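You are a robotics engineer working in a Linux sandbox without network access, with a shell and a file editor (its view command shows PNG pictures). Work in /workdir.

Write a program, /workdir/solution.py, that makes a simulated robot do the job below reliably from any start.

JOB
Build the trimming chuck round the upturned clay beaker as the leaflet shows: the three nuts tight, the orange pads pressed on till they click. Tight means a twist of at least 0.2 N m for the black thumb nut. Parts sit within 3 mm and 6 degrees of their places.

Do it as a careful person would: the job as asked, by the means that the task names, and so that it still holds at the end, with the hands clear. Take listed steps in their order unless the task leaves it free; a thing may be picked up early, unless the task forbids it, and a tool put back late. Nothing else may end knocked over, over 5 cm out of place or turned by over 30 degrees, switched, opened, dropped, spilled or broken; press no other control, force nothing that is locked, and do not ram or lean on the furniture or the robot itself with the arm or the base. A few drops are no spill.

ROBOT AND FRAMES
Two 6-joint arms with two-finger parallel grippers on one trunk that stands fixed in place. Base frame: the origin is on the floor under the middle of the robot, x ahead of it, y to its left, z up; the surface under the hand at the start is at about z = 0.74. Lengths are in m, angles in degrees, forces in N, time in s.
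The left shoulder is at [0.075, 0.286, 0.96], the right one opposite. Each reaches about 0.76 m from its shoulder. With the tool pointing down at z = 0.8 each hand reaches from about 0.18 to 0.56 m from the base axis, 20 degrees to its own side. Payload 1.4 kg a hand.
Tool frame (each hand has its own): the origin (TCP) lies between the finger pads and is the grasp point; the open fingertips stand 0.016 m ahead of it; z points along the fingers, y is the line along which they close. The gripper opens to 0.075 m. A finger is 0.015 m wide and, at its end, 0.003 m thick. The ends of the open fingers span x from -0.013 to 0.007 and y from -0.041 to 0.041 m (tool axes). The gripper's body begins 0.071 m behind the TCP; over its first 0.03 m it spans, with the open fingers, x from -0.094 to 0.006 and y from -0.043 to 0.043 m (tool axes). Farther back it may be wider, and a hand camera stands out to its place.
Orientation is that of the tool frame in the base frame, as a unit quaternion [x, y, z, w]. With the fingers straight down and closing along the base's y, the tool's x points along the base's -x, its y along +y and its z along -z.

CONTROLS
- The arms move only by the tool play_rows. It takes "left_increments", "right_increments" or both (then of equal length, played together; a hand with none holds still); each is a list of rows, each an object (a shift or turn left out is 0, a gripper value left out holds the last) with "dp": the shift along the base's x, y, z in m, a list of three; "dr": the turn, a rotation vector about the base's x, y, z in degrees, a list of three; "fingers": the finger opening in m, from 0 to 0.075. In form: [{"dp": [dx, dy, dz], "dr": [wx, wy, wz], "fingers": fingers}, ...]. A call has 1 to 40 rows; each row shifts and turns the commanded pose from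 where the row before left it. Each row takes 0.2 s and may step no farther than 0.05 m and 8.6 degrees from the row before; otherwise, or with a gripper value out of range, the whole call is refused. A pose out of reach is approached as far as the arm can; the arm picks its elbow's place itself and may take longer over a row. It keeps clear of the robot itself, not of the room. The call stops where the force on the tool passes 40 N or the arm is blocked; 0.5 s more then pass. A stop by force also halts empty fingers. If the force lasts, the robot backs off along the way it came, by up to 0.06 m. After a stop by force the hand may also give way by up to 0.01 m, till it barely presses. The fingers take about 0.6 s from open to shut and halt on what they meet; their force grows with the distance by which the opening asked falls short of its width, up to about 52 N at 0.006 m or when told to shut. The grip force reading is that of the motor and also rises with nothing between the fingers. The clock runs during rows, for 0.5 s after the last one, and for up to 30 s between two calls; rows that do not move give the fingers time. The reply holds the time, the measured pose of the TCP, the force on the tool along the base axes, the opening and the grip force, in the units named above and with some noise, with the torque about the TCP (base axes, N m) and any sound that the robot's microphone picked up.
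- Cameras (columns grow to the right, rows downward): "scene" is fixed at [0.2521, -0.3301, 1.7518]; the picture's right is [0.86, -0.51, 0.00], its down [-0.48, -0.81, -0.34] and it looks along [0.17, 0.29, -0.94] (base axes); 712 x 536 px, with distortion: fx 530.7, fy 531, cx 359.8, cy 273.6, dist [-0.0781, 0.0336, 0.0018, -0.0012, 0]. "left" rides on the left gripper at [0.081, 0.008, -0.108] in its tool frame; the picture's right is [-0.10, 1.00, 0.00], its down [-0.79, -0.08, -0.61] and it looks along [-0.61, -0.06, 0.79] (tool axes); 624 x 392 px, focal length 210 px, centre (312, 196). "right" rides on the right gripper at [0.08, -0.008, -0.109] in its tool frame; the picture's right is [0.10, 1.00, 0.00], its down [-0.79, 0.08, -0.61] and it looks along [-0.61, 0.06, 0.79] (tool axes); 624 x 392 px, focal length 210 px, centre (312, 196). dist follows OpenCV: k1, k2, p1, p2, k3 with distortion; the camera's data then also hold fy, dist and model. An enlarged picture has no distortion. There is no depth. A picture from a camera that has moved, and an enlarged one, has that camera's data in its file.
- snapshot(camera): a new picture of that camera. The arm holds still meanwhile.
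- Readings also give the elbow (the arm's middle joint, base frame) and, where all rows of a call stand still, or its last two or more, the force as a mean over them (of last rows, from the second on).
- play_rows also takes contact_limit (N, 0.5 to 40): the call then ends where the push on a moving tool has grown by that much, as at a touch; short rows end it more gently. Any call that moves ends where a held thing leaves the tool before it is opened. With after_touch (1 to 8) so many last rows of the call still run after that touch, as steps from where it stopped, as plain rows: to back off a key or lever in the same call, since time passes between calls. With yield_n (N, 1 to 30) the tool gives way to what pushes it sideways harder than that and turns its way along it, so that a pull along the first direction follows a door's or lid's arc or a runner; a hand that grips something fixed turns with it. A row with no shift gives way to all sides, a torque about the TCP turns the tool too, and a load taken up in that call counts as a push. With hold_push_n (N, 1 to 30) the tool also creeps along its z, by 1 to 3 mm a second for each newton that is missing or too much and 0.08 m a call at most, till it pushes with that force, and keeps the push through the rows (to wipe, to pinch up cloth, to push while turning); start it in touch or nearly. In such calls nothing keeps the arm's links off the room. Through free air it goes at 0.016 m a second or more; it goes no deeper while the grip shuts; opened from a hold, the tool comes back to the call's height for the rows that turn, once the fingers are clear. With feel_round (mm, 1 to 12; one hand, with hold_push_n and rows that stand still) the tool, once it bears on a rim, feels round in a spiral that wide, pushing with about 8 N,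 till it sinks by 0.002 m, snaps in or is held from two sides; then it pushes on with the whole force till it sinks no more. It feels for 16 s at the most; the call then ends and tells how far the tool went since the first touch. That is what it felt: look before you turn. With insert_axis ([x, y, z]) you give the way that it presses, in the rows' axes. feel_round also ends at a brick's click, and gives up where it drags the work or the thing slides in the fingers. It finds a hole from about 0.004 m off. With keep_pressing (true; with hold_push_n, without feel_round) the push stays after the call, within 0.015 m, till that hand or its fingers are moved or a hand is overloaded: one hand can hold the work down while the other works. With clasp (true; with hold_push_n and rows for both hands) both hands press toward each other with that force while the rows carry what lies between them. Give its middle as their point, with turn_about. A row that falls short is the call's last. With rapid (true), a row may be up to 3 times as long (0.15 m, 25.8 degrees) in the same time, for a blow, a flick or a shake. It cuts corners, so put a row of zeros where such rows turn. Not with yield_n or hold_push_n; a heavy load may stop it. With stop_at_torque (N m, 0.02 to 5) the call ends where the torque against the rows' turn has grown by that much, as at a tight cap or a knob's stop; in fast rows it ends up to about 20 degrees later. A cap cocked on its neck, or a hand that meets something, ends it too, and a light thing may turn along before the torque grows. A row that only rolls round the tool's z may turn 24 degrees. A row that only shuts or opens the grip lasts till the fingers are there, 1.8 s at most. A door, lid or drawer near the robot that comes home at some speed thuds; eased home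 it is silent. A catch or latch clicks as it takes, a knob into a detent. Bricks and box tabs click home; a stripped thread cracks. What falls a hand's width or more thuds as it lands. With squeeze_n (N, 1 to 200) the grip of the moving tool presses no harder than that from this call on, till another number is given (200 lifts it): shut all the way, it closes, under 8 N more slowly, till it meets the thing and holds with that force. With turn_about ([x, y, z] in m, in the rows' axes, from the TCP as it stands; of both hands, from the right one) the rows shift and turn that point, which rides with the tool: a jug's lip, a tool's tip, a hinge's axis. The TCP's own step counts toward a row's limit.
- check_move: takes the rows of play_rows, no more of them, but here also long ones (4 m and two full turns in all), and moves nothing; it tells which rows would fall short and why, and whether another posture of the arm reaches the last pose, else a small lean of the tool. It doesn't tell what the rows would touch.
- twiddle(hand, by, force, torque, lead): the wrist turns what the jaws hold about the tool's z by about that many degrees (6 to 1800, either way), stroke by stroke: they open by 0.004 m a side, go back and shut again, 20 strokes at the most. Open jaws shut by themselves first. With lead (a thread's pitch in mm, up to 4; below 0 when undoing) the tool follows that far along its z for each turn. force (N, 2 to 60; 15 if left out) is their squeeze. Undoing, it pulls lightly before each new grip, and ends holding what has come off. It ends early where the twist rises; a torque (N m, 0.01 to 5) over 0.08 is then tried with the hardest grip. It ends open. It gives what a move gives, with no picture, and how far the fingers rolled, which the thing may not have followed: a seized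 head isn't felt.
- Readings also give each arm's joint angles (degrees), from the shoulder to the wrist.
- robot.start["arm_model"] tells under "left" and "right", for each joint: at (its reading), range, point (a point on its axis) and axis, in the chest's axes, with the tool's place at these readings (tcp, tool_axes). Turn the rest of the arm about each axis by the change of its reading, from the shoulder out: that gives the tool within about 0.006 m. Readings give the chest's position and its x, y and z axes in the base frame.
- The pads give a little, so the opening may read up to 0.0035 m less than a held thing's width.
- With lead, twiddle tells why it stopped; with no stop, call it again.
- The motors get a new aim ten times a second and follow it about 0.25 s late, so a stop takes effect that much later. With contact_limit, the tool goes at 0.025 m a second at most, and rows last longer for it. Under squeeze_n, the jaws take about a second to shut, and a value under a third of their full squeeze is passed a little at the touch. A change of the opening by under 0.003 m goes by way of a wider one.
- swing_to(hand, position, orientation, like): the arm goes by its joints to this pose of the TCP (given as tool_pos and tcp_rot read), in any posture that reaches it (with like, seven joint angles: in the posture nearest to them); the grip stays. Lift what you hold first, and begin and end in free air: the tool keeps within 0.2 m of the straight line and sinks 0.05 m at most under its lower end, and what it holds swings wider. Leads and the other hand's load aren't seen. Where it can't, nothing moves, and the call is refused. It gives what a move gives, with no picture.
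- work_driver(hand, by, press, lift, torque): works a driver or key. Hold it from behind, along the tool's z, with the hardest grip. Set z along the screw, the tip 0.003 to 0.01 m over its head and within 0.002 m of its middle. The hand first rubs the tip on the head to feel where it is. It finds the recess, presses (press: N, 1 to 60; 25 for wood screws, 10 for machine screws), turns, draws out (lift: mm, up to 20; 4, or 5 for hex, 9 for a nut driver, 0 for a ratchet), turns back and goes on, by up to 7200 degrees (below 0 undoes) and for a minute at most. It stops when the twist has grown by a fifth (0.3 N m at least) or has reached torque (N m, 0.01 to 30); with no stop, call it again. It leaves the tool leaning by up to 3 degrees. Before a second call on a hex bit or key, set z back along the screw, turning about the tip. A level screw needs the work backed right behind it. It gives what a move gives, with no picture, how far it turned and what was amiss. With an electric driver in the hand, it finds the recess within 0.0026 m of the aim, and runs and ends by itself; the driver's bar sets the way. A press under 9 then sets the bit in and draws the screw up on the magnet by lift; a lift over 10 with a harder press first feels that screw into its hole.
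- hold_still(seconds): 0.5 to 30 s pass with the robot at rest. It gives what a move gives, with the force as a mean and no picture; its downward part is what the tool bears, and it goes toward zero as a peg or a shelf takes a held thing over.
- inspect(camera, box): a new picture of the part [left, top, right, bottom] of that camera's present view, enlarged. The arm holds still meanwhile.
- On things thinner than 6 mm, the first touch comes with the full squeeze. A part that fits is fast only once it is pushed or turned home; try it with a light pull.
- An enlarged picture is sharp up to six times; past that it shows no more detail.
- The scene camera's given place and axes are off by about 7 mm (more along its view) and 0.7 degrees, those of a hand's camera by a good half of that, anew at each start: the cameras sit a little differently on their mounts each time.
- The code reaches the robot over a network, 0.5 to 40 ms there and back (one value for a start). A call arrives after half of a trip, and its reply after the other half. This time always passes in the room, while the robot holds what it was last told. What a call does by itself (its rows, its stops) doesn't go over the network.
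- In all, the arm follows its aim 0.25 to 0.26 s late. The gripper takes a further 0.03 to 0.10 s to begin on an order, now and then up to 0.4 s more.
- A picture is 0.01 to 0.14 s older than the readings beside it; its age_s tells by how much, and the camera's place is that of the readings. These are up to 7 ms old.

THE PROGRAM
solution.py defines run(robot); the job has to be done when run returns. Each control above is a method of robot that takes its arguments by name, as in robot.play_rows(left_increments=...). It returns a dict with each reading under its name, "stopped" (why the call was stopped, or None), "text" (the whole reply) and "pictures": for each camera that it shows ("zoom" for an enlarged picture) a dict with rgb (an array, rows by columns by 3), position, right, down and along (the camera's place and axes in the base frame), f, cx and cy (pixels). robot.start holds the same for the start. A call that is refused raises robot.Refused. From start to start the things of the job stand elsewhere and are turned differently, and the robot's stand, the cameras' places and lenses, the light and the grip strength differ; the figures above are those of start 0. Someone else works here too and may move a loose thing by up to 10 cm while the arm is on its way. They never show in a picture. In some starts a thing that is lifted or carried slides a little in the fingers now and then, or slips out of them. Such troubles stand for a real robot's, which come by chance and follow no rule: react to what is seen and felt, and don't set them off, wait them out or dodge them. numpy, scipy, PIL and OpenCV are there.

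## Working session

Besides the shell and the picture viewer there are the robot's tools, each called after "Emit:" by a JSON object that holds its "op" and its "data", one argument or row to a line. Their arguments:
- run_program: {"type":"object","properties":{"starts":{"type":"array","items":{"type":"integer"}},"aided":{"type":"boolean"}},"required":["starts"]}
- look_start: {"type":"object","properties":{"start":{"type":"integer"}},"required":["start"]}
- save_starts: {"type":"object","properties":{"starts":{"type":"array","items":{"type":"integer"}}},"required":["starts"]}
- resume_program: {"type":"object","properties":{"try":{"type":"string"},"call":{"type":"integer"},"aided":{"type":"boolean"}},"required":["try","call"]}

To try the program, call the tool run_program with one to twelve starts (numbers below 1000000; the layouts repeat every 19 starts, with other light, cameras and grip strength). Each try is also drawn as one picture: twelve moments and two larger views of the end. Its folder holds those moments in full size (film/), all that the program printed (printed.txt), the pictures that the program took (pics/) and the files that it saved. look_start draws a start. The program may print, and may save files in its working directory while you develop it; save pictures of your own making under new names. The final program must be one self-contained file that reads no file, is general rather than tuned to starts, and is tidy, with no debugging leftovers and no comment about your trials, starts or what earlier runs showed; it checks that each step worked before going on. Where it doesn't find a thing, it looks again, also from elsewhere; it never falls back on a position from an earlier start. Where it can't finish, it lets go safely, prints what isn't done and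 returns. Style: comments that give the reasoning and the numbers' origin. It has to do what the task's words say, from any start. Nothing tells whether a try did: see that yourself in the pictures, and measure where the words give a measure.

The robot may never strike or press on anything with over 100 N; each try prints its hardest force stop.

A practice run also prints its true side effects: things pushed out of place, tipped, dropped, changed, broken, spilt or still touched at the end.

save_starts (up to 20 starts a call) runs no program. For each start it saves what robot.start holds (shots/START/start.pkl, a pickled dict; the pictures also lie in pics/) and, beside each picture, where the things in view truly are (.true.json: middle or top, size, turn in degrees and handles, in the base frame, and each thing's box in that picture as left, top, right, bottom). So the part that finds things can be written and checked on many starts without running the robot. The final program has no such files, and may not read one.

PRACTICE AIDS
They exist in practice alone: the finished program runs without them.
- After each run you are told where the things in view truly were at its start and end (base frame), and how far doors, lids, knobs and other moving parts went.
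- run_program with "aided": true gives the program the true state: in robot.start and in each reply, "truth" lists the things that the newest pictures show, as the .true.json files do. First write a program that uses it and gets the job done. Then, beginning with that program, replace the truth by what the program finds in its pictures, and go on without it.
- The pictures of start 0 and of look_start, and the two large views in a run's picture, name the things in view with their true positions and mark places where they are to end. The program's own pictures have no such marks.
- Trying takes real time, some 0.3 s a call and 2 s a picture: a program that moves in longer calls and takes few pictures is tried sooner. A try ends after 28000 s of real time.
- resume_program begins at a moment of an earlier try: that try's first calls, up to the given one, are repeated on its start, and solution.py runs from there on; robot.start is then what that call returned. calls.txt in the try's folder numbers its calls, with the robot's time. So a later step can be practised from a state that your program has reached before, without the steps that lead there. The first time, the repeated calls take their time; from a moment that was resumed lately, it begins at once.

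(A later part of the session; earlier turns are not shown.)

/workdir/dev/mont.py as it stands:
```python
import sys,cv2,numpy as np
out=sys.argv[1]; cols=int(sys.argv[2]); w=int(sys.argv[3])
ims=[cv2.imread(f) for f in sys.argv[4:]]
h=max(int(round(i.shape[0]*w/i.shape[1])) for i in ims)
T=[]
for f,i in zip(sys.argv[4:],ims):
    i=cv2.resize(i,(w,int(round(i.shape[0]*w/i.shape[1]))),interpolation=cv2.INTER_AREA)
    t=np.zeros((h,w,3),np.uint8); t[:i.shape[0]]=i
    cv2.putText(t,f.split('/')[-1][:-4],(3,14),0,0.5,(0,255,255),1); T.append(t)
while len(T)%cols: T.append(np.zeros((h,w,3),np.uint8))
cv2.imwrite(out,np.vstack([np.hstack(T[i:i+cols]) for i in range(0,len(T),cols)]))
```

Emit:
{"op": "run_program", "data": {
  "starts": [304,305,306,307,308,309,310,311,312,313]
}}

```text
start 304: the program ran to its end; ended at 1631 s after 1156 calls; force stops 0; side effects: none; picture: runs/053_start304/film.png
truly, at the start (base frame, m): chuck plate middle [0.513, -0.115, 0.77], turned -90.0 degrees; centre pin middle [0.598, -0.263, 0.763], turned 0.0 degrees; centring cone middle [0.519, -0.387, 0.752], turned 78.0 degrees; leather-hard beaker middle [0.29, -0.29, 0.792], turned 79.0 degrees; trimming spinner middle [0.656, -0.302, 0.749], turned 128.0 degrees; chuck slider middle [0.682, -0.15, 0.751], turned -37.0 degrees; chuck rod middle [0.421, -0.349, 0.781], turned -86.0 degrees; chuck slider middle [0.544, 0.112, 0.751], turned -133.0 degrees; chuck rod middle [0.424, -0.393, 0.781], turned -86.0 degrees; chuck slider middle [0.379, 0.211, 0.751], turned 5.0 degrees; chuck rod middle [0.427, -0.437, 0.781], turned -86.0 degrees; black thumb nut middle [0.467, 0.051, 0.747], turned 68.0 degrees; chuck pad middle [0.562, 0.186, 0.749],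 turned -111.0 degrees; black thumb nut middle [0.645, 0.127, 0.747], turned -64.0 degrees; chuck pad middle [0.276, -0.056, 0.749], turned -100.0 degrees; black thumb nut middle [0.367, -0.05, 0.747], turned 24.0 degrees
truly, at the end (base frame, m): chuck plate middle [0.513, -0.115, 0.77], turned -90.0 degrees; centre pin middle [0.513, -0.115, 0.785], turned 14.0 degrees; leather-hard beaker middle [0.512, -0.115, 0.828], turned 54.0 degrees; trimming spinner middle [0.512, -0.115, 0.89], turned 149.0 degrees; chuck slider middle [0.477, -0.179, 0.787], turned -120.0 degrees; chuck slider middle [0.477, -0.053, 0.787], turned 120.0 degrees; chuck rod middle [0.488, -0.159, 0.816], turned -17.0 degrees; chuck slider middle [0.586, -0.115, 0.787], turned -1.0 degrees; chuck rod middle [0.488, -0.072, 0.816], turned -36.0 degrees; black thumb nut middle [0.605, -0.115, 0.795], turned 2.0 degrees; chuck pad middle [0.488, -0.072, 0.848], turned -167.0 degrees; black thumb nut middle [0.467, -0.195, 0.795], turned -139.0 degrees; chuck pad middle [0.564, -0.115, 0.848], turned -156.0 degrees; black thumb nut middle [0.467, -0.035, 0.795], turned -42.0 degrees; chuck pad middle [0.488, -0.159, 0.848], turned 3.0 degrees; rod block middle [0.423, -0.371, 0.752], turned -86.0 degrees
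The chuck is built: the nuts are tight and the pads have clicked.

start 305: the program ran to its end; ended at 1754 s after 1125 calls; force stops 0; side effects: none; picture: runs/053_start305/film.png
truly, at the start (base frame, m): chuck plate middle [0.57, -0.101, 0.77], turned -89.0 degrees; centre pin middle [0.546, -0.289, 0.763], turned -7.0 degrees; centring cone middle [0.388, -0.296, 0.752], turned -158.0 degrees; leather-hard beaker middle [0.458, -0.53, 0.792], turned 28.0 degrees; trimming spinner middle [0.738, -0.334, 0.749], turned -63.0 degrees; chuck slider middle [0.356, 0.002, 0.751], turned 71.0 degrees; chuck rod middle [0.475, -0.318, 0.781], turned -90.0 degrees; chuck slider middle [0.643, 0.157, 0.751], turned 60.0 degrees; chuck rod middle [0.475, -0.362, 0.781], turned -90.0 degrees; chuck slider middle [0.48, 0.23, 0.751], turned 116.0 degrees; chuck rod middle [0.475, -0.406, 0.781], turned -90.0 degrees; black thumb nut middle [0.685, 0.058, 0.747], turned 74.0 degrees; chuck pad middle [0.726, -0.21, 0.749], turned 154.0 degrees; black thumb nut middle [0.392, -0.083, 0.747], turned 104.0 degrees; chuck pad middle [0.315, 0.157, 0.749], turned -107.0 degrees; black thumb nut middle [0.449, 0.12, 0.747], turned -84.0 degrees
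truly, at the end (base frame, m): chuck plate middle [0.57, -0.101, 0.77], turned -89.0 degrees; centre pin middle [0.57, -0.101, 0.785], turned 16.0 degrees; centring cone middle [0.569, -0.101, 0.788], turned -99.0 degrees; leather-hard beaker middle [0.569, -0.101, 0.828], turned 78.0 degrees; trimming spinner middle [0.57, -0.1, 0.89], turned -39.0 degrees; chuck slider middle [0.643, -0.1, 0.787], turned 0.0 degrees; chuck rod middle [0.621, -0.101, 0.816], turned 0.0 degrees; chuck slider middle [0.534, -0.165, 0.787], turned -119.0 degrees; chuck rod middle [0.545, -0.059, 0.816], turned -110.0 degrees; chuck slider middle [0.533, -0.039, 0.787], turned 120.0 degrees; chuck rod middle [0.545, -0.144, 0.816], turned -15.0 degrees; black thumb nut middle [0.525, -0.181, 0.795], turned -17.0 degrees; chuck pad middle [0.545, -0.144, 0.848], turned -166.0 degrees; black thumb nut middle [0.523, -0.022, 0.795], turned 47.0 degrees; chuck pad middle [0.621, -0.101, 0.848], turned -167.0 degrees; black thumb nut middle [0.662, -0.1, 0.795], turned -160.0 degrees
The chuck is built: the nuts are tight and the pads have clicked.

start 306: the program ran to its end; ended at 1753 s after 1385 calls; force stops 0; side effects: none; picture: runs/053_start306/film.png
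truly, at the start (base frame, m): chuck plate middle [0.576, -0.122, 0.77], turned -85.0 degrees; centre pin middle [0.457, -0.279, 0.763], turned -141.0 degrees; centring cone middle [0.392, -0.129, 0.752], turned -123.0 degrees; leather-hard beaker middle [0.527, -0.447, 0.792], turned 33.0 degrees; trimming spinner middle [0.546, -0.361, 0.749], turned 91.0 degrees; chuck slider middle [0.392, 0.047, 0.751], turned -25.0 degrees; chuck rod middle [0.358, -0.302, 0.781], turned -82.0 degrees; chuck slider middle [0.713, 0.231, 0.751], turned -21.0 degrees; chuck rod middle [0.364, -0.346, 0.781], turned -82.0 degrees; chuck slider middle [0.402, 0.13, 0.751], turned -2.0 degrees; chuck rod middle [0.37, -0.389, 0.781], turned -82.0 degrees; black thumb nut middle [0.304, -0.12, 0.747], turned 151.0 degrees; chuck pad middle [0.427, 0.191, 0.749], turned 105.0 degrees; black thumb nut middle [0.298, 0.232, 0.747], turned -95.0 degrees; chuck pad middle [0.544, 0.235, 0.749], turned -104.0 degrees; black thumb nut middle [0.28, -0.006, 0.747], turned 100.0 degrees
truly, at the end (base frame, m): chuck plate middle [0.576, -0.122, 0.77], turned -86.0 degrees; centring cone middle [0.576, -0.122, 0.788], turned -88.0 degrees; leather-hard beaker middle [0.576, -0.123, 0.828], turned 72.0 degrees; trimming spinner middle [0.577, -0.123, 0.89], turned 116.0 degrees; chuck slider middle [0.535, -0.061, 0.787], turned 124.0 degrees; chuck slider middle [0.545, -0.188, 0.787], turned -115.0 degrees; chuck rod middle [0.548, -0.08, 0.816], turned -52.0 degrees; chuck slider middle [0.649, -0.116, 0.787], turned 4.0 degrees; chuck rod middle [0.555, -0.167, 0.816], turned -7.0 degrees; black thumb nut middle [0.536, -0.205, 0.795], turned 81.0 degrees; chuck pad middle [0.548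, -0.08, 0.848], turned 75.0 degrees; black thumb nut middle [0.668, -0.115, 0.795], turned 174.0 degrees; chuck pad middle [0.555, -0.167, 0.848], turned -125.0 degrees; black thumb nut middle [0.524, -0.046, 0.795], turned 36.0 degrees; chuck pad middle [0.626, -0.117, 0.848], turned 152.0 degrees; rod block middle [0.361, -0.324, 0.752], turned -82.0 degrees
The chuck is built: the nuts are tight and the pads have clicked.

start 307: the program ran to its end; ended at 2019 s after 1299 calls; force stops 0; side effects: none; picture: runs/053_start307/film.png
truly, at the start (base frame, m): chuck plate middle [0.571, -0.107, 0.77], turned -87.0 degrees; centre pin middle [0.4, -0.164, 0.763], turned 34.0 degrees; centring cone middle [0.653, -0.34, 0.752], turned 137.0 degrees; leather-hard beaker middle [0.278, -0.363, 0.792], turned -147.0 degrees; trimming spinner middle [0.621, -0.439, 0.749], turned -170.0 degrees; chuck slider middle [0.267, -0.04, 0.751], turned -79.0 degrees; chuck rod middle [0.491, -0.311, 0.781], turned -68.0 degrees; chuck slider middle [0.664, 0.107, 0.751], turned -89.0 degrees; chuck rod middle [0.508, -0.352, 0.781], turned -68.0 degrees; chuck slider middle [0.289, 0.064, 0.751], turned 145.0 degrees; chuck rod middle [0.524, -0.392, 0.781], turned -68.0 degrees; black thumb nut middle [0.384, -0.249, 0.747], turned 132.0 degrees; chuck pad middle [0.526, 0.181, 0.749], turned 13.0 degrees; black thumb nut middle [0.322, -0.021, 0.747], turned -109.0 degrees; chuck pad middle [0.385, -0.089, 0.749], turned -79.0 degrees; black thumb nut middle [0.607, 0.08, 0.747], turned 75.0 degrees
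truly, at the end (base frame, m): chuck plate middle [0.571, -0.107, 0.77], turned -87.0 degrees; centre pin middle [0.572, -0.107, 0.785], turned 29.0 degrees; leather-hard beaker middle [0.571, -0.107, 0.828], turned -173.0 degrees; trimming spinner middle [0.571, -0.107, 0.89], turned -134.0 degrees; chuck slider middle [0.532, -0.045, 0.787], turned 123.0 degrees; chuck rod middle [0.622, -0.105, 0.816], turned 11.0 degrees; chuck slider middle [0.538, -0.172, 0.787], turned -117.0 degrees; chuck rod middle [0.545, -0.065, 0.816], turned -38.0 degrees; chuck slider middle [0.645, -0.104, 0.787], turned 2.0 degrees; chuck rod middle [0.548, -0.152, 0.816], turned 3.0 degrees; black thumb nut middle [0.522, -0.03, 0.795], turned 111.0 degrees; chuck pad middle [0.545, -0.065, 0.848], turned -32.0 degrees; black thumb nut middle [0.663, -0.103, 0.795], turned 172.0 degrees; chuck pad middle [0.622, -0.105, 0.848], turned -113.0 degrees; black thumb nut middle [0.529, -0.189, 0.795], turned -26.0 degrees; chuck pad middle [0.548, -0.152, 0.848], turned 86.0 degrees
The chuck is built: the nuts are tight and the pads have clicked.

start 308: the program ran to its end; ended at 1711 s after 1253 calls; force stops 0; side effects: none; picture: runs/053_start308/film.png
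truly, at the start (base frame, m): chuck plate middle [0.435, -0.159, 0.77], turned -175.0 degrees; centre pin middle [0.262, -0.393, 0.763], turned -153.0 degrees; centring cone middle [0.587, -0.43, 0.752], turned 58.0 degrees; leather-hard beaker middle [0.613, -0.539, 0.792], turned 162.0 degrees; trimming spinner middle [0.625, -0.21, 0.749], turned -54.0 degrees; chuck slider middle [0.332, 0.024, 0.751], turned 161.0 degrees; chuck rod middle [0.441, -0.371, 0.781], turned -92.0 degrees; chuck slider middle [0.694, -0.07, 0.751], turned -79.0 degrees; chuck rod middle [0.439, -0.415, 0.781], turned -92.0 degrees; chuck slider middle [0.625, 0.071, 0.751], turned 49.0 degrees; chuck rod middle [0.438, -0.459, 0.781], turned -92.0 degrees; black thumb nut middle [0.453, 0.123, 0.747], turned 176.0 degrees; chuck pad middle [0.587, 0.181, 0.749], turned 156.0 degrees; black thumb nut middle [0.604, -0.001, 0.747], turned -105.0 degrees; chuck pad middle [0.401, 0.238, 0.749], turned -130.0 degrees; black thumb nut middle [0.418, 0.026, 0.747], turned 156.0 degrees
truly, at the end (base frame, m): chuck plate middle [0.435, -0.159, 0.77], turned -175.0 degrees; centring cone middle [0.436, -0.159, 0.788], turned 77.0 degrees; leather-hard beaker middle [0.435, -0.158, 0.828], turned -152.0 degrees; trimming spinner middle [0.435, -0.158, 0.89], turned -48.0 degrees; chuck slider middle [0.494, -0.118, 0.787], turned 35.0 degrees; chuck slider middle [0.369, -0.129, 0.787], turned 155.0 degrees; chuck rod middle [0.44, -0.208, 0.816], turned -62.0 degrees; chuck slider middle [0.442, -0.231, 0.787], turned -85.0 degrees; chuck rod middle [0.39, -0.139, 0.816], turned -8.0 degrees; black thumb nut middle [0.443, -0.251, 0.795], turned 99.0 degrees; chuck pad middle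 [0.39, -0.139, 0.848], turned 111.0 degrees; black thumb nut middle [0.351, -0.121, 0.795], turned -153.0 degrees; chuck pad middle [0.476, -0.13, 0.848], turned 169.0 degrees; black thumb nut middle [0.51, -0.106, 0.795], turned 85.0 degrees; chuck pad middle [0.44, -0.208, 0.848], turned 53.0 degrees; rod block middle [0.44, -0.393, 0.752], turned -92.0 degrees
The chuck is built: the nuts are tight and the pads have clicked.

start 309: the program ran to its end; ended at 1622 s after 1064 calls; force stops 0; side effects: none; picture: runs/053_start309/film.png
truly, at the start (base frame, m): chuck plate middle [0.513, -0.115, 0.77], turned -90.0 degrees; centre pin middle [0.475, -0.383, 0.763], turned -161.0 degrees; centring cone middle [0.54, -0.285, 0.752], turned -119.0 degrees; leather-hard beaker middle [0.594, -0.396, 0.792], turned 177.0 degrees; trimming spinner middle [0.324, -0.135, 0.749], turned -52.0 degrees; chuck slider middle [0.481, 0.058, 0.751], turned -107.0 degrees; chuck rod middle [0.384, -0.352, 0.781], turned -124.0 degrees; chuck slider middle [0.401, 0.18, 0.751], turned -179.0 degrees; chuck rod middle [0.359, -0.388, 0.781], turned -124.0 degrees; chuck slider middle [0.285, -0.044, 0.751], turned 143.0 degrees; chuck rod middle [0.334, -0.425, 0.781], turned -124.0 degrees; black thumb nut middle [0.666, -0.038, 0.747], turned 153.0 degrees; chuck pad middle [0.624, 0.131, 0.749], turned -169.0 degrees; black thumb nut middle [0.369, -0.018, 0.747], turned 11.0 degrees; chuck pad middle [0.607, 0.222, 0.749], turned -9.0 degrees; black thumb nut middle [0.562, 0.117, 0.747], turned 7.0 degrees
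truly, at the end (base frame, m): chuck plate middle [0.513, -0.115, 0.77], turned -90.0 degrees; centring cone middle [0.513, -0.116, 0.788], turned -94.0 degrees; leather-hard beaker middle [0.514, -0.116, 0.828], turned -148.0 degrees; trimming spinner middle [0.513, -0.116, 0.89], turned -62.0 degrees; chuck slider middle [0.477, -0.178, 0.787], turned -120.0 degrees; chuck rod middle [0.489, -0.158, 0.816], turned -60.0 degrees; chuck slider middle [0.476, -0.052, 0.787], turned 120.0 degrees; chuck rod middle [0.488, -0.072, 0.816], turned -77.0 degrees; chuck slider middle [0.586, -0.115, 0.787], turned -1.0 degrees; black thumb nut middle [0.467, -0.195, 0.795], turned 98.0 degrees; chuck pad middle [0.488, -0.072, 0.848], turned 160.0 degrees; black thumb nut middle [0.605, -0.115, 0.795], turned -56.0 degrees; chuck pad middle [0.489, -0.158, 0.848], turned -40.0 degrees; black thumb nut middle [0.467, -0.035, 0.795], turned -51.0 degrees; chuck pad middle [0.564, -0.115, 0.848], turned -43.0 degrees; rod block middle [0.371, -0.37, 0.752], turned -124.0 degrees
The chuck is built: the nuts are tight and the pads have clicked.

start 310: the program ran to its end; ended at 2670 s after 1944 calls; force stops 0; side effects: none; picture: runs/053_start310/film.png
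truly, at the start (base frame, m): chuck plate middle [0.583, -0.164, 0.77], turned 4.0 degrees; centre pin middle [0.541, -0.351, 0.763], turned -8.0 degrees; centring cone middle [0.407, -0.184, 0.752], turned 14.0 degrees; leather-hard beaker middle [0.398, -0.418, 0.792], turned 105.0 degrees; trimming spinner middle [0.504, -0.586, 0.749], turned -58.0 degrees; chuck slider middle [0.352, 0.117, 0.751], turned 89.0 degrees; chuck rod middle [0.304, -0.243, 0.781], turned -104.0 degrees; chuck slider middle [0.572, 0.113, 0.751], turned 116.0 degrees; chuck rod middle [0.294, -0.285, 0.781], turned -104.0 degrees; chuck slider middle [0.285, -0.067, 0.751], turned -4.0 degrees; chuck rod middle [0.284, -0.328, 0.781], turned -104.0 degrees; black thumb nut middle [0.329, 0.038, 0.747], turned -129.0 degrees; chuck pad middle [0.644, 0.021, 0.749], turned 1.0 degrees; black thumb nut middle [0.4, -0.093, 0.747], turned -85.0 degrees; chuck pad middle [0.677, 0.168, 0.749], turned 174.0 degrees; black thumb nut middle [0.556, 0.031, 0.747], turned -27.0 degrees
truly, at the end (base frame, m): 
Gave up at pad 3: the pad is not where it should be. Not done: pad 1, pad 2, pad 3, spinner.

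start 311: the program ran to its end; ended at 1785 s after 1243 calls; force stops 0; side effects: none; picture: runs/053_start311/film.png
truly, at the start (base frame, m): chuck plate middle [0.513, -0.165, 0.77], turned -90.0 degrees; centre pin middle [0.346, -0.295, 0.763], turned 102.0 degrees; centring cone middle [0.423, -0.589, 0.752], turned 93.0 degrees; leather-hard beaker middle [0.332, -0.416, 0.792], turned 73.0 degrees; trimming spinner middle [0.671, -0.386, 0.749], turned 113.0 degrees; chuck slider middle [0.487, 0.122, 0.751], turned 92.0 degrees; chuck rod middle [0.484, -0.428, 0.781], turned -113.0 degrees; chuck slider middle [0.683, -0.272, 0.751], turned -78.0 degrees; chuck rod middle [0.467, -0.469, 0.781], turned -113.0 degrees; chuck slider middle [0.454, 0.027, 0.751], turned 141.0 degrees; chuck rod middle [0.45, -0.509, 0.781], turned -113.0 degrees; black thumb nut middle [0.329, -0.075, 0.747], turned 175.0 degrees; chuck pad middle [0.621, 0.066, 0.749], turned 154.0 degrees; black thumb nut middle [0.313, -0.183, 0.747], turned -119.0 degrees; chuck pad middle [0.656, 0.156, 0.749], turned -75.0 degrees; black thumb nut middle [0.593, 0.147, 0.747], turned 8.0 degrees
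truly, at the end (base frame, m): chuck plate middle [0.513, -0.165, 0.77], turned -90.0 degrees; leather-hard beaker middle [0.513, -0.164, 0.828], turned 113.0 degrees; trimming spinner middle [0.514, -0.164, 0.89], turned 138.0 degrees; chuck slider middle [0.586, -0.165, 0.787], turned 0.0 degrees; chuck rod middle [0.488, -0.208, 0.816], turned -119.0 degrees; chuck slider middle [0.477, -0.228, 0.787], turned -120.0 degrees; chuck rod middle [0.488, -0.121, 0.816], turned -57.0 degrees; chuck slider middle [0.476, -0.101, 0.787], turned 119.0 degrees; black thumb nut middle [0.605, -0.165, 0.795], turned 95.0 degrees; chuck pad middle [0.563, -0.165, 0.848], turned 89.0 degrees; black thumb nut middle [0.467, -0.085, 0.795], turned 174.0 degrees; chuck pad middle [0.488, -0.121, 0.848], turned -115.0 degrees; black thumb nut middle [0.467, -0.244, 0.795], turned -123.0 degrees; chuck pad middle [0.488, -0.208, 0.848], turned -157.0 degrees; witness cone middle [0.482, 0.315, 0.764], turned -82.0 degrees; rod block middle [0.476, -0.448, 0.752], turned -113.0 degrees
The chuck is built: the nuts are tight and the pads have clicked.

start 312: the program ran to its end; ended at 1588 s after 1020 calls; force stops 0; side effects: none; picture: runs/053_start312/film.png
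truly, at the start (base frame, m): chuck plate middle [0.497, -0.137, 0.77], turned -90.0 degrees; centre pin middle [0.592, -0.422, 0.763], turned 131.0 degrees; centring cone middle [0.518, -0.391, 0.752], turned 170.0 degrees; leather-hard beaker middle [0.651, -0.34, 0.792], turned -47.0 degrees; trimming spinner middle [0.314, -0.297, 0.749], turned 130.0 degrees; chuck slider middle [0.714, 0.113, 0.751], turned -122.0 degrees; chuck rod middle [0.425, -0.359, 0.781], turned -101.0 degrees; chuck slider middle [0.324, -0.072, 0.751], turned 36.0 degrees; chuck rod middle [0.417, -0.403, 0.781], turned -101.0 degrees; chuck slider middle [0.431, 0.108, 0.751], turned -21.0 degrees; chuck rod middle [0.408, -0.446, 0.781], turned -101.0 degrees; black thumb nut middle [0.66, -0.239, 0.747], turned -14.0 degrees; chuck pad middle [0.528, 0.061, 0.749], turned -79.0 degrees; black thumb nut middle [0.501, 0.222, 0.747], turned 84.0 degrees; chuck pad middle [0.573, 0.143, 0.749], turned 116.0 degrees; black thumb nut middle [0.294, 0.083, 0.747], turned 144.0 degrees
truly, at the end (base frame, m): chuck plate middle [0.497, -0.137, 0.77], turned -91.0 degrees; leather-hard beaker middle [0.498, -0.137, 0.828], turned -22.0 degrees; trimming spinner middle [0.497, -0.137, 0.89], turned 125.0 degrees; chuck slider middle [0.46, -0.199, 0.787], turned -121.0 degrees; chuck slider middle [0.57, -0.138, 0.787], turned -1.0 degrees; chuck rod middle [0.472, -0.095, 0.816], turned -61.0 degrees; chuck slider middle [0.461, -0.075, 0.787], turned 119.0 degrees; chuck rod middle [0.472, -0.179, 0.816], turned -21.0 degrees; black thumb nut middle [0.45, -0.216, 0.796], turned -167.0 degrees; chuck pad middle [0.547, -0.138, 0.848], turned -109.0 degrees; black thumb nut middle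 [0.452, -0.057, 0.795], turned 35.0 degrees; chuck pad middle [0.472, -0.095, 0.848], turned 86.0 degrees; black thumb nut middle [0.589, -0.139, 0.795], turned 57.0 degrees; chuck pad middle [0.472, -0.179, 0.848], turned 30.0 degrees; rod block middle [0.421, -0.381, 0.752], turned -101.0 degrees; witness cone middle [0.482, 0.315, 0.764], turned -82.0 degrees
The chuck is built: the nuts are tight and the pads have clicked.

start 313: the program ran to its end; ended at 1811 s after 1345 calls; force stops 0; side effects: none; picture: runs/053_start313/film.png
truly, at the start (base frame, m): chuck plate middle [0.503, -0.166, 0.77], turned -96.0 degrees; centre pin middle [0.552, -0.322, 0.763], turned 54.0 degrees; centring cone middle [0.663, -0.379, 0.752], turned -72.0 degrees; leather-hard beaker middle [0.539, -0.474, 0.792], turned 75.0 degrees; trimming spinner middle [0.523, -0.561, 0.749], turned 105.0 degrees; chuck slider middle [0.407, 0.072, 0.751], turned -10.0 degrees; chuck rod middle [0.4, -0.383, 0.781], turned -106.0 degrees; chuck slider middle [0.325, -0.194, 0.751], turned -106.0 degrees; chuck rod middle [0.388, -0.425, 0.781], turned -106.0 degrees; chuck slider middle [0.53, 0.097, 0.751], turned 152.0 degrees; chuck rod middle [0.376, -0.467, 0.781], turned -106.0 degrees; black thumb nut middle [0.397, 0.139, 0.747], turned 90.0 degrees; chuck pad middle [0.617, 0.004, 0.749], turned 93.0 degrees; black thumb nut middle [0.389, 0.207, 0.747], turned -62.0 degrees; chuck pad middle [0.671, -0.151, 0.749], turned -96.0 degrees; black thumb nut middle [0.701, 0.077, 0.747], turned 128.0 degrees
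truly, at the end (base frame, m): chuck plate middle [0.503, -0.166, 0.77], turned -96.0 degrees; centre pin middle [0.503, -0.166, 0.785], turned 76.0 degrees; centring cone middle [0.502, -0.166, 0.788], turned -12.0 degrees; leather-hard beaker middle [0.502, -0.167, 0.828], turned 115.0 degrees; trimming spinner middle [0.503, -0.167, 0.89], turned 155.0 degrees; chuck slider middle [0.575, -0.173, 0.787], turned -6.0 degrees; chuck slider middle [0.46, -0.225, 0.787], turned -126.0 degrees; chuck rod middle [0.482, -0.12, 0.816], turned -60.0 degrees; chuck slider middle [0.472, -0.099, 0.787], turned 114.0 degrees; chuck rod middle [0.473, -0.207, 0.816], turned -26.0 degrees; black thumb nut middle [0.594, -0.175, 0.795], turned 7.0 degrees; chuck pad middle [0.553, -0.171, 0.848], turned 33.0 degrees; black thumb nut middle [0.465, -0.082, 0.795], turned -133.0 degrees; chuck pad middle [0.482, -0.12, 0.848], turned 173.0 degrees; black thumb nut middle [0.449, -0.241, 0.795], turned 47.0 degrees; chuck pad middle [0.473, -0.207, 0.848], turned -21.0 degrees
The chuck is built: the nuts are tight and the pads have clicked.
```

```bash
cd /workdir && ls runs/053_start310 && cat runs/053_start310/printed.txt && ls runs/053_start310/pics | wc -l && wc -l runs/053_start310/calls.txt && head -5 runs/053_start310/calls.txt; grep -n twiddle runs/053_start312/calls.txt | cut -c1-250
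```

```text
calls.txt
film
film.png
pics
printed.txt
solution.py
Gave up at pad 3: the pad is not where it should be. Not done: pad 1, pad 2, pad 3, spinner.
2018
1944 runs/053_start310/calls.txt
1 3.6 s play_rows
2 7.2 s play_rows
3 7.2 s inspect
4 8.5 s inspect
5 8.9 s inspect
```

View /workdir/runs/053_start310/film.png

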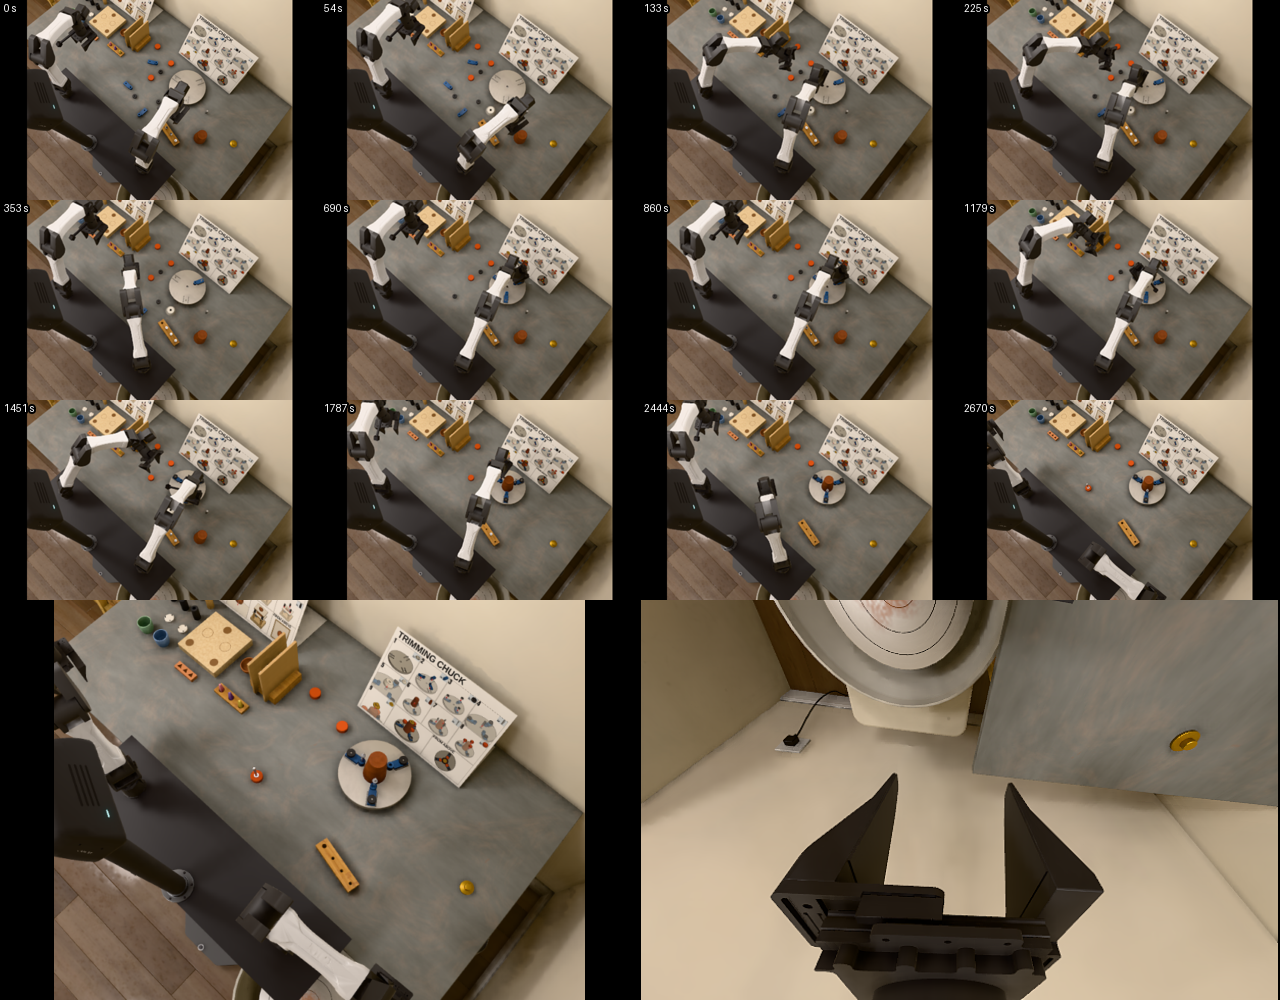

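```bash
cd /workdir && awk '$2>1650 && $2<2100' runs/053_start310/calls.txt | awk '{printf "%s:%s:%s ", $1,$2,$4} END {print ""}' | fold -w 220; ls runs/053_start310/film; cat dev/pic.py
```

```text
1264:1650.8:play_rows 1265:1650.8:inspect 1266:1651.9:play_rows 1267:1653.7:play_rows 1268:1655.4:play_rows 1269:1655.4:inspect 1270:1660.6:play_rows 1271:1660.7:inspect 1272:1660.7:inspect 1273:1666.2:inspect 1274:1666.
3:inspect 1275:1667.8:play_rows 1276:1667.8:inspect 1277:1667.8:inspect 1278:1669.1:play_rows 1279:1669.1:inspect 1280:1669.2:inspect 1281:1670.5:play_rows 1282:1670.5:inspect 1283:1670.5:inspect 1284:1672.3:play_rows 12
85:1673.7:play_rows 1286:1675.0:play_rows 1287:1676.3:play_rows 1288:1677.6:play_rows 1289:1678.9:play_rows 1290:1680.3:play_rows 1291:1681.6:play_rows 1292:1682.9:play_rows 1293:1684.2:play_rows 1294:1685.5:play_rows 12
95:1686.8:play_rows 1296:1688.1:play_rows 1297:1688.1:inspect 1298:1688.1:inspect 1299:1689.5:play_rows 1300:1690.8:play_rows 1301:1690.8:inspect 1302:1690.8:inspect 1303:1692.1:play_rows 1304:1693.4:play_rows 1305:1693.
4:inspect 1306:1693.5:inspect 1307:1694.8:play_rows 1308:1695.9:play_rows 1309:1698.2:play_rows 1310:1698.2:inspect 1311:1698.2:inspect 1312:1698.6:inspect 1313:1698.7:inspect 1314:1704.2:play_rows 1315:1704.2:inspect 13
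16:1706.1:play_rows 1317:1706.1:inspect 1318:1707.6:play_rows 1319:1707.6:inspect 1320:1708.7:play_rows 1321:1710.2:play_rows 1322:1712.0:play_rows 1323:1712.0:inspect 1324:1720.9:play_rows 1325:1724.4:play_rows 1326:172
7.4:play_rows 1327:1727.4:inspect 1328:1727.5:inspect 1329:1733.0:inspect 1330:1733.0:inspect 1331:1734.6:play_rows 1332:1734.6:inspect 1333:1734.7:inspect 1334:1736.3:play_rows 1335:1737.6:play_rows 1336:1739.0:play_row
s 1337:1740.2:play_rows 1338:1741.6:play_rows 1339:1742.9:play_rows 1340:1744.2:play_rows 1341:1745.5:play_rows 1342:1746.8:play_rows 1343:1746.8:inspect 1344:1746.8:inspect 1345:1748.2:play_rows 1346:1749.1:play_rows 13
47:1750.8:play_rows 1348:1750.8:inspect 1349:1750.8:inspect 1350:1751.3:inspect 1351:1751.5:inspect 1352:1760.3:play_rows 1353:1760.3:inspect 1354:1762.1:play_rows 1355:1762.1:inspect 1356:1763.4:play_rows 1357:1763.4:in
spect 1358:1764.4:play_rows 1359:1765.5:play_rows 1360:1767.2:play_rows 1361:1767.2:inspect 1362:1774.6:play_rows 1363:1783.5:play_rows 1364:1786.7:play_rows 1365:1791.6:play_rows 1366:1791.6:inspect 1367:1791.6:inspect 
1368:1797.6:inspect 1369:1797.7:inspect 1370:1799.4:play_rows 1371:1799.4:inspect 1372:1799.4:inspect 1373:1800.8:play_rows 1374:1800.8:inspect 1375:1800.9:inspect 1376:1802.3:play_rows 1377:1802.3:inspect 1378:1802.3:in
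spect 1379:1804.1:play_rows 1380:1805.4:play_rows 1381:1806.7:play_rows 1382:1808.0:play_rows 1383:1809.3:play_rows 1384:1810.6:play_rows 1385:1812.0:play_rows 1386:1813.2:play_rows 1387:1813.2:inspect 1388:1813.3:inspec
t 1389:1814.7:play_rows 1390:1815.8:play_rows 1391:1817.3:play_rows 1392:1817.3:inspect 1393:1817.3:inspect 1394:1817.8:inspect 1395:1818.0:inspect 1396:1823.5:play_rows 1397:1823.5:inspect 1398:1825.4:play_rows 1399:182
5.4:inspect 1400:1826.9:play_rows 1401:1826.9:inspect 1402:1828.2:play_rows 1403:1829.9:play_rows 1404:1829.9:inspect 1405:1835.8:play_rows 1406:1837.7:play_rows 1407:1837.7:inspect 1408:1837.7:inspect 1409:1845.8:inspec
t 1410:1845.8:inspect 1411:1847.7:play_rows 1412:1847.7:inspect 1413:1847.7:inspect 1414:1849.2:play_rows 1415:1849.2:inspect 1416:1849.2:inspect 1417:1851.1:play_rows 1418:1852.4:play_rows 1419:1853.7:play_rows 1420:185
5.0:play_rows 1421:1856.3:play_rows 1422:1857.7:play_rows 1423:1859.0:play_rows 1424:1860.3:play_rows 1425:1861.6:play_rows 1426:1861.6:inspect 1427:1861.6:inspect 1428:1863.1:play_rows 1429:1864.2:play_rows 1430:1865.9:
play_rows 1431:1865.9:inspect 1432:1866.0:inspect 1433:1866.5:inspect 1434:1866.7:inspect 1435:1867.0:inspect 1436:1882.7:play_rows 1437:1887.2:play_rows 1438:1887.2:inspect 1439:1889.0:play_rows 1440:1889.0:inspect 1441
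:1890.2:play_rows 1442:1890.2:inspect 1443:1891.2:play_rows 1444:1892.8:play_rows 1445:1894.5:play_rows 1446:1894.5:inspect 1447:1902.9:play_rows 1448:1911.6:play_rows 1449:1915.7:play_rows 1450:1915.7:inspect 1451:1915.
7:inspect 1452:1922.5:inspect 1453:1922.5:inspect 1454:1929.7:play_rows 1455:1929.7:inspect 1456:1929.7:inspect 1457:1931.6:play_rows 1458:1932.9:play_rows 1459:1934.2:play_rows 1460:1935.5:play_rows 1461:1936.8:play_row
s 1462:1938.1:play_rows 1463:1939.4:play_rows 1464:1939.4:inspect 1465:1939.4:inspect 1466:1939.9:inspect 1467:1939.9:inspect 1468:1947.5:play_rows 1469:1948.5:play_rows 1470:1950.4:play_rows 1471:1955.3:play_rows 1472:1
963.9:play_rows 1473:1963.9:inspect 1474:1965.2:play_rows 1475:1966.5:play_rows 1476:1967.4:play_rows 1477:1968.5:play_rows 1478:1970.2:play_rows 1479:1972.6:play_rows 1480:1979.6:play_rows 1481:1979.6:inspect 1482:1980.
0:inspect 1483:1980.1:inspect 1484:1980.2:inspect 1485:1980.2:inspect 1486:1980.3:inspect 1487:1980.4:inspect 1488:1980.5:inspect 1489:1980.5:inspect 1490:1985.8:play_rows 1491:1989.5:play_rows 1492:1989.5:inspect 1493:1
990.0:inspect 1494:1990.0:inspect 1495:1990.0:inspect 1496:1990.1:inspect 1497:1990.8:inspect 1498:1990.8:inspect 1499:1995.2:inspect 1500:1995.2:inspect 1501:1999.7:inspect 1502:2000.0:inspect 1503:2000.1:inspect 1504:2
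000.1:inspect 1505:2000.1:inspect 1506:2002.9:play_rows 1507:2002.9:inspect 1508:2003.2:inspect 1509:2003.2:inspect 1510:2003.2:inspect 1511:2003.3:inspect 1512:2007.3:play_rows 1513:2007.3:inspect 1514:2007.6:inspect 15
15:2007.6:inspect 1516:2007.6:inspect 1517:2011.0:play_rows 1518:2011.0:inspect 1519:2011.3:inspect 1520:2011.3:inspect 1521:2011.3:inspect 1522:2011.4:inspect 1523:2012.0:inspect 1524:2012.3:inspect 1525:2012.3:inspect 
1526:2012.4:inspect 1527:2012.5:inspect 1528:2015.2:play_rows 1529:2015.2:inspect 1530:2015.5:inspect 1531:2015.5:inspect 1532:2015.5:inspect 1533:2018.7:play_rows 1534:2018.7:inspect 1535:2019.0:inspect 1536:2019.0:insp
ect 1537:2019.0:inspect 1538:2022.4:play_rows 1539:2022.4:inspect 1540:2022.6:inspect 1541:2022.7:inspect 1542:2022.7:inspect 1543:2022.8:inspect 1544:2026.5:play_rows 1545:2029.7:play_rows 1546:2029.7:inspect 1547:2030.
2:inspect 1548:2030.4:inspect 1549:2030.6:inspect 1550:2030.8:inspect 1551:2036.2:play_rows 1552:2036.2:inspect 1553:2042.2:play_rows 1554:2042.2:inspect 1555:2045.5:play_rows 1556:2045.5:inspect 1557:2046.7:inspect 1558
:2050.3:play_rows 1559:2054.4:play_rows 1560:2054.4:inspect 1561:2055.0:inspect 1562:2055.2:inspect 1563:2055.3:inspect 1564:2057.6:play_rows 1565:2057.6:inspect 1566:2063.6:play_rows 1567:2063.6:inspect 1568:2070.2:play
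_rows 1569:2070.2:inspect 1570:2074.1:play_rows 1571:2074.1:inspect 1572:2074.3:inspect 1573:2074.4:inspect 1574:2074.4:inspect 1575:2074.5:inspect 1576:2078.6:play_rows 1577:2078.6:inspect 1578:2078.9:inspect 1579:2078.
9:inspect 1580:2078.9:inspect 1581:2079.0:inspect 1582:2081.7:play_rows 1583:2081.7:inspect 1584:2081.9:inspect 1585:2082.0:inspect 1586:2082.0:inspect 1587:2082.1:inspect 1588:2084.8:play_rows 1589:2084.8:inspect 1590:2
085.1:inspect 1591:2085.1:inspect 1592:2085.1:inspect 1593:2085.2:inspect 1594:2085.2:inspect 1595:2090.8:play_rows 1596:2090.8:inspect 1597:2091.3:inspect 1598:2091.4:inspect 1599:2091.4:inspect 1600:2096.5:play_rows 16
01:2096.5:inspect 1602:2096.9:inspect 1603:2097.0:inspect 1604:2097.0:inspect 1605:2097.1:inspect 1606:2098.9:play_rows 
00_0s.png
01_54s.png
02_133s.png
03_225s.png
04_353s.png
05_690s.png
06_860s.png
07_1179s.png
08_1451s.png
09_1787s.png
10_2444s.png
11_2670s.png
"""python dev/pic.py RUN call... -> montage tmp/m.png of the pictures taken at these calls"""
import sys,glob,os,subprocess
d='/workdir/runs/'+sys.argv[1]
calls=[int(l.split()[0]) for l in open(d+'/calls.txt') if l[0].isdigit() and l.split()[3]=='inspect']
f=sorted(int(os.path.basename(x).split('_')[0]) for x in glob.glob(d+'/pics/*_zoom.json'))
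m=dict(zip(calls,f))
cols=int(os.environ.get('COLS',3)); w=int(os.environ.get('W',460))
print({c:m[int(c)] for c in sys.argv[2:]})
subprocess.run(['python','/workdir/dev/mont.py','/workdir/tmp/m.png',str(cols),str(w)]+[f'{d}/pics/{m[int(c)]:03d}_zoom.png' for c in sys.argv[2:]])
```

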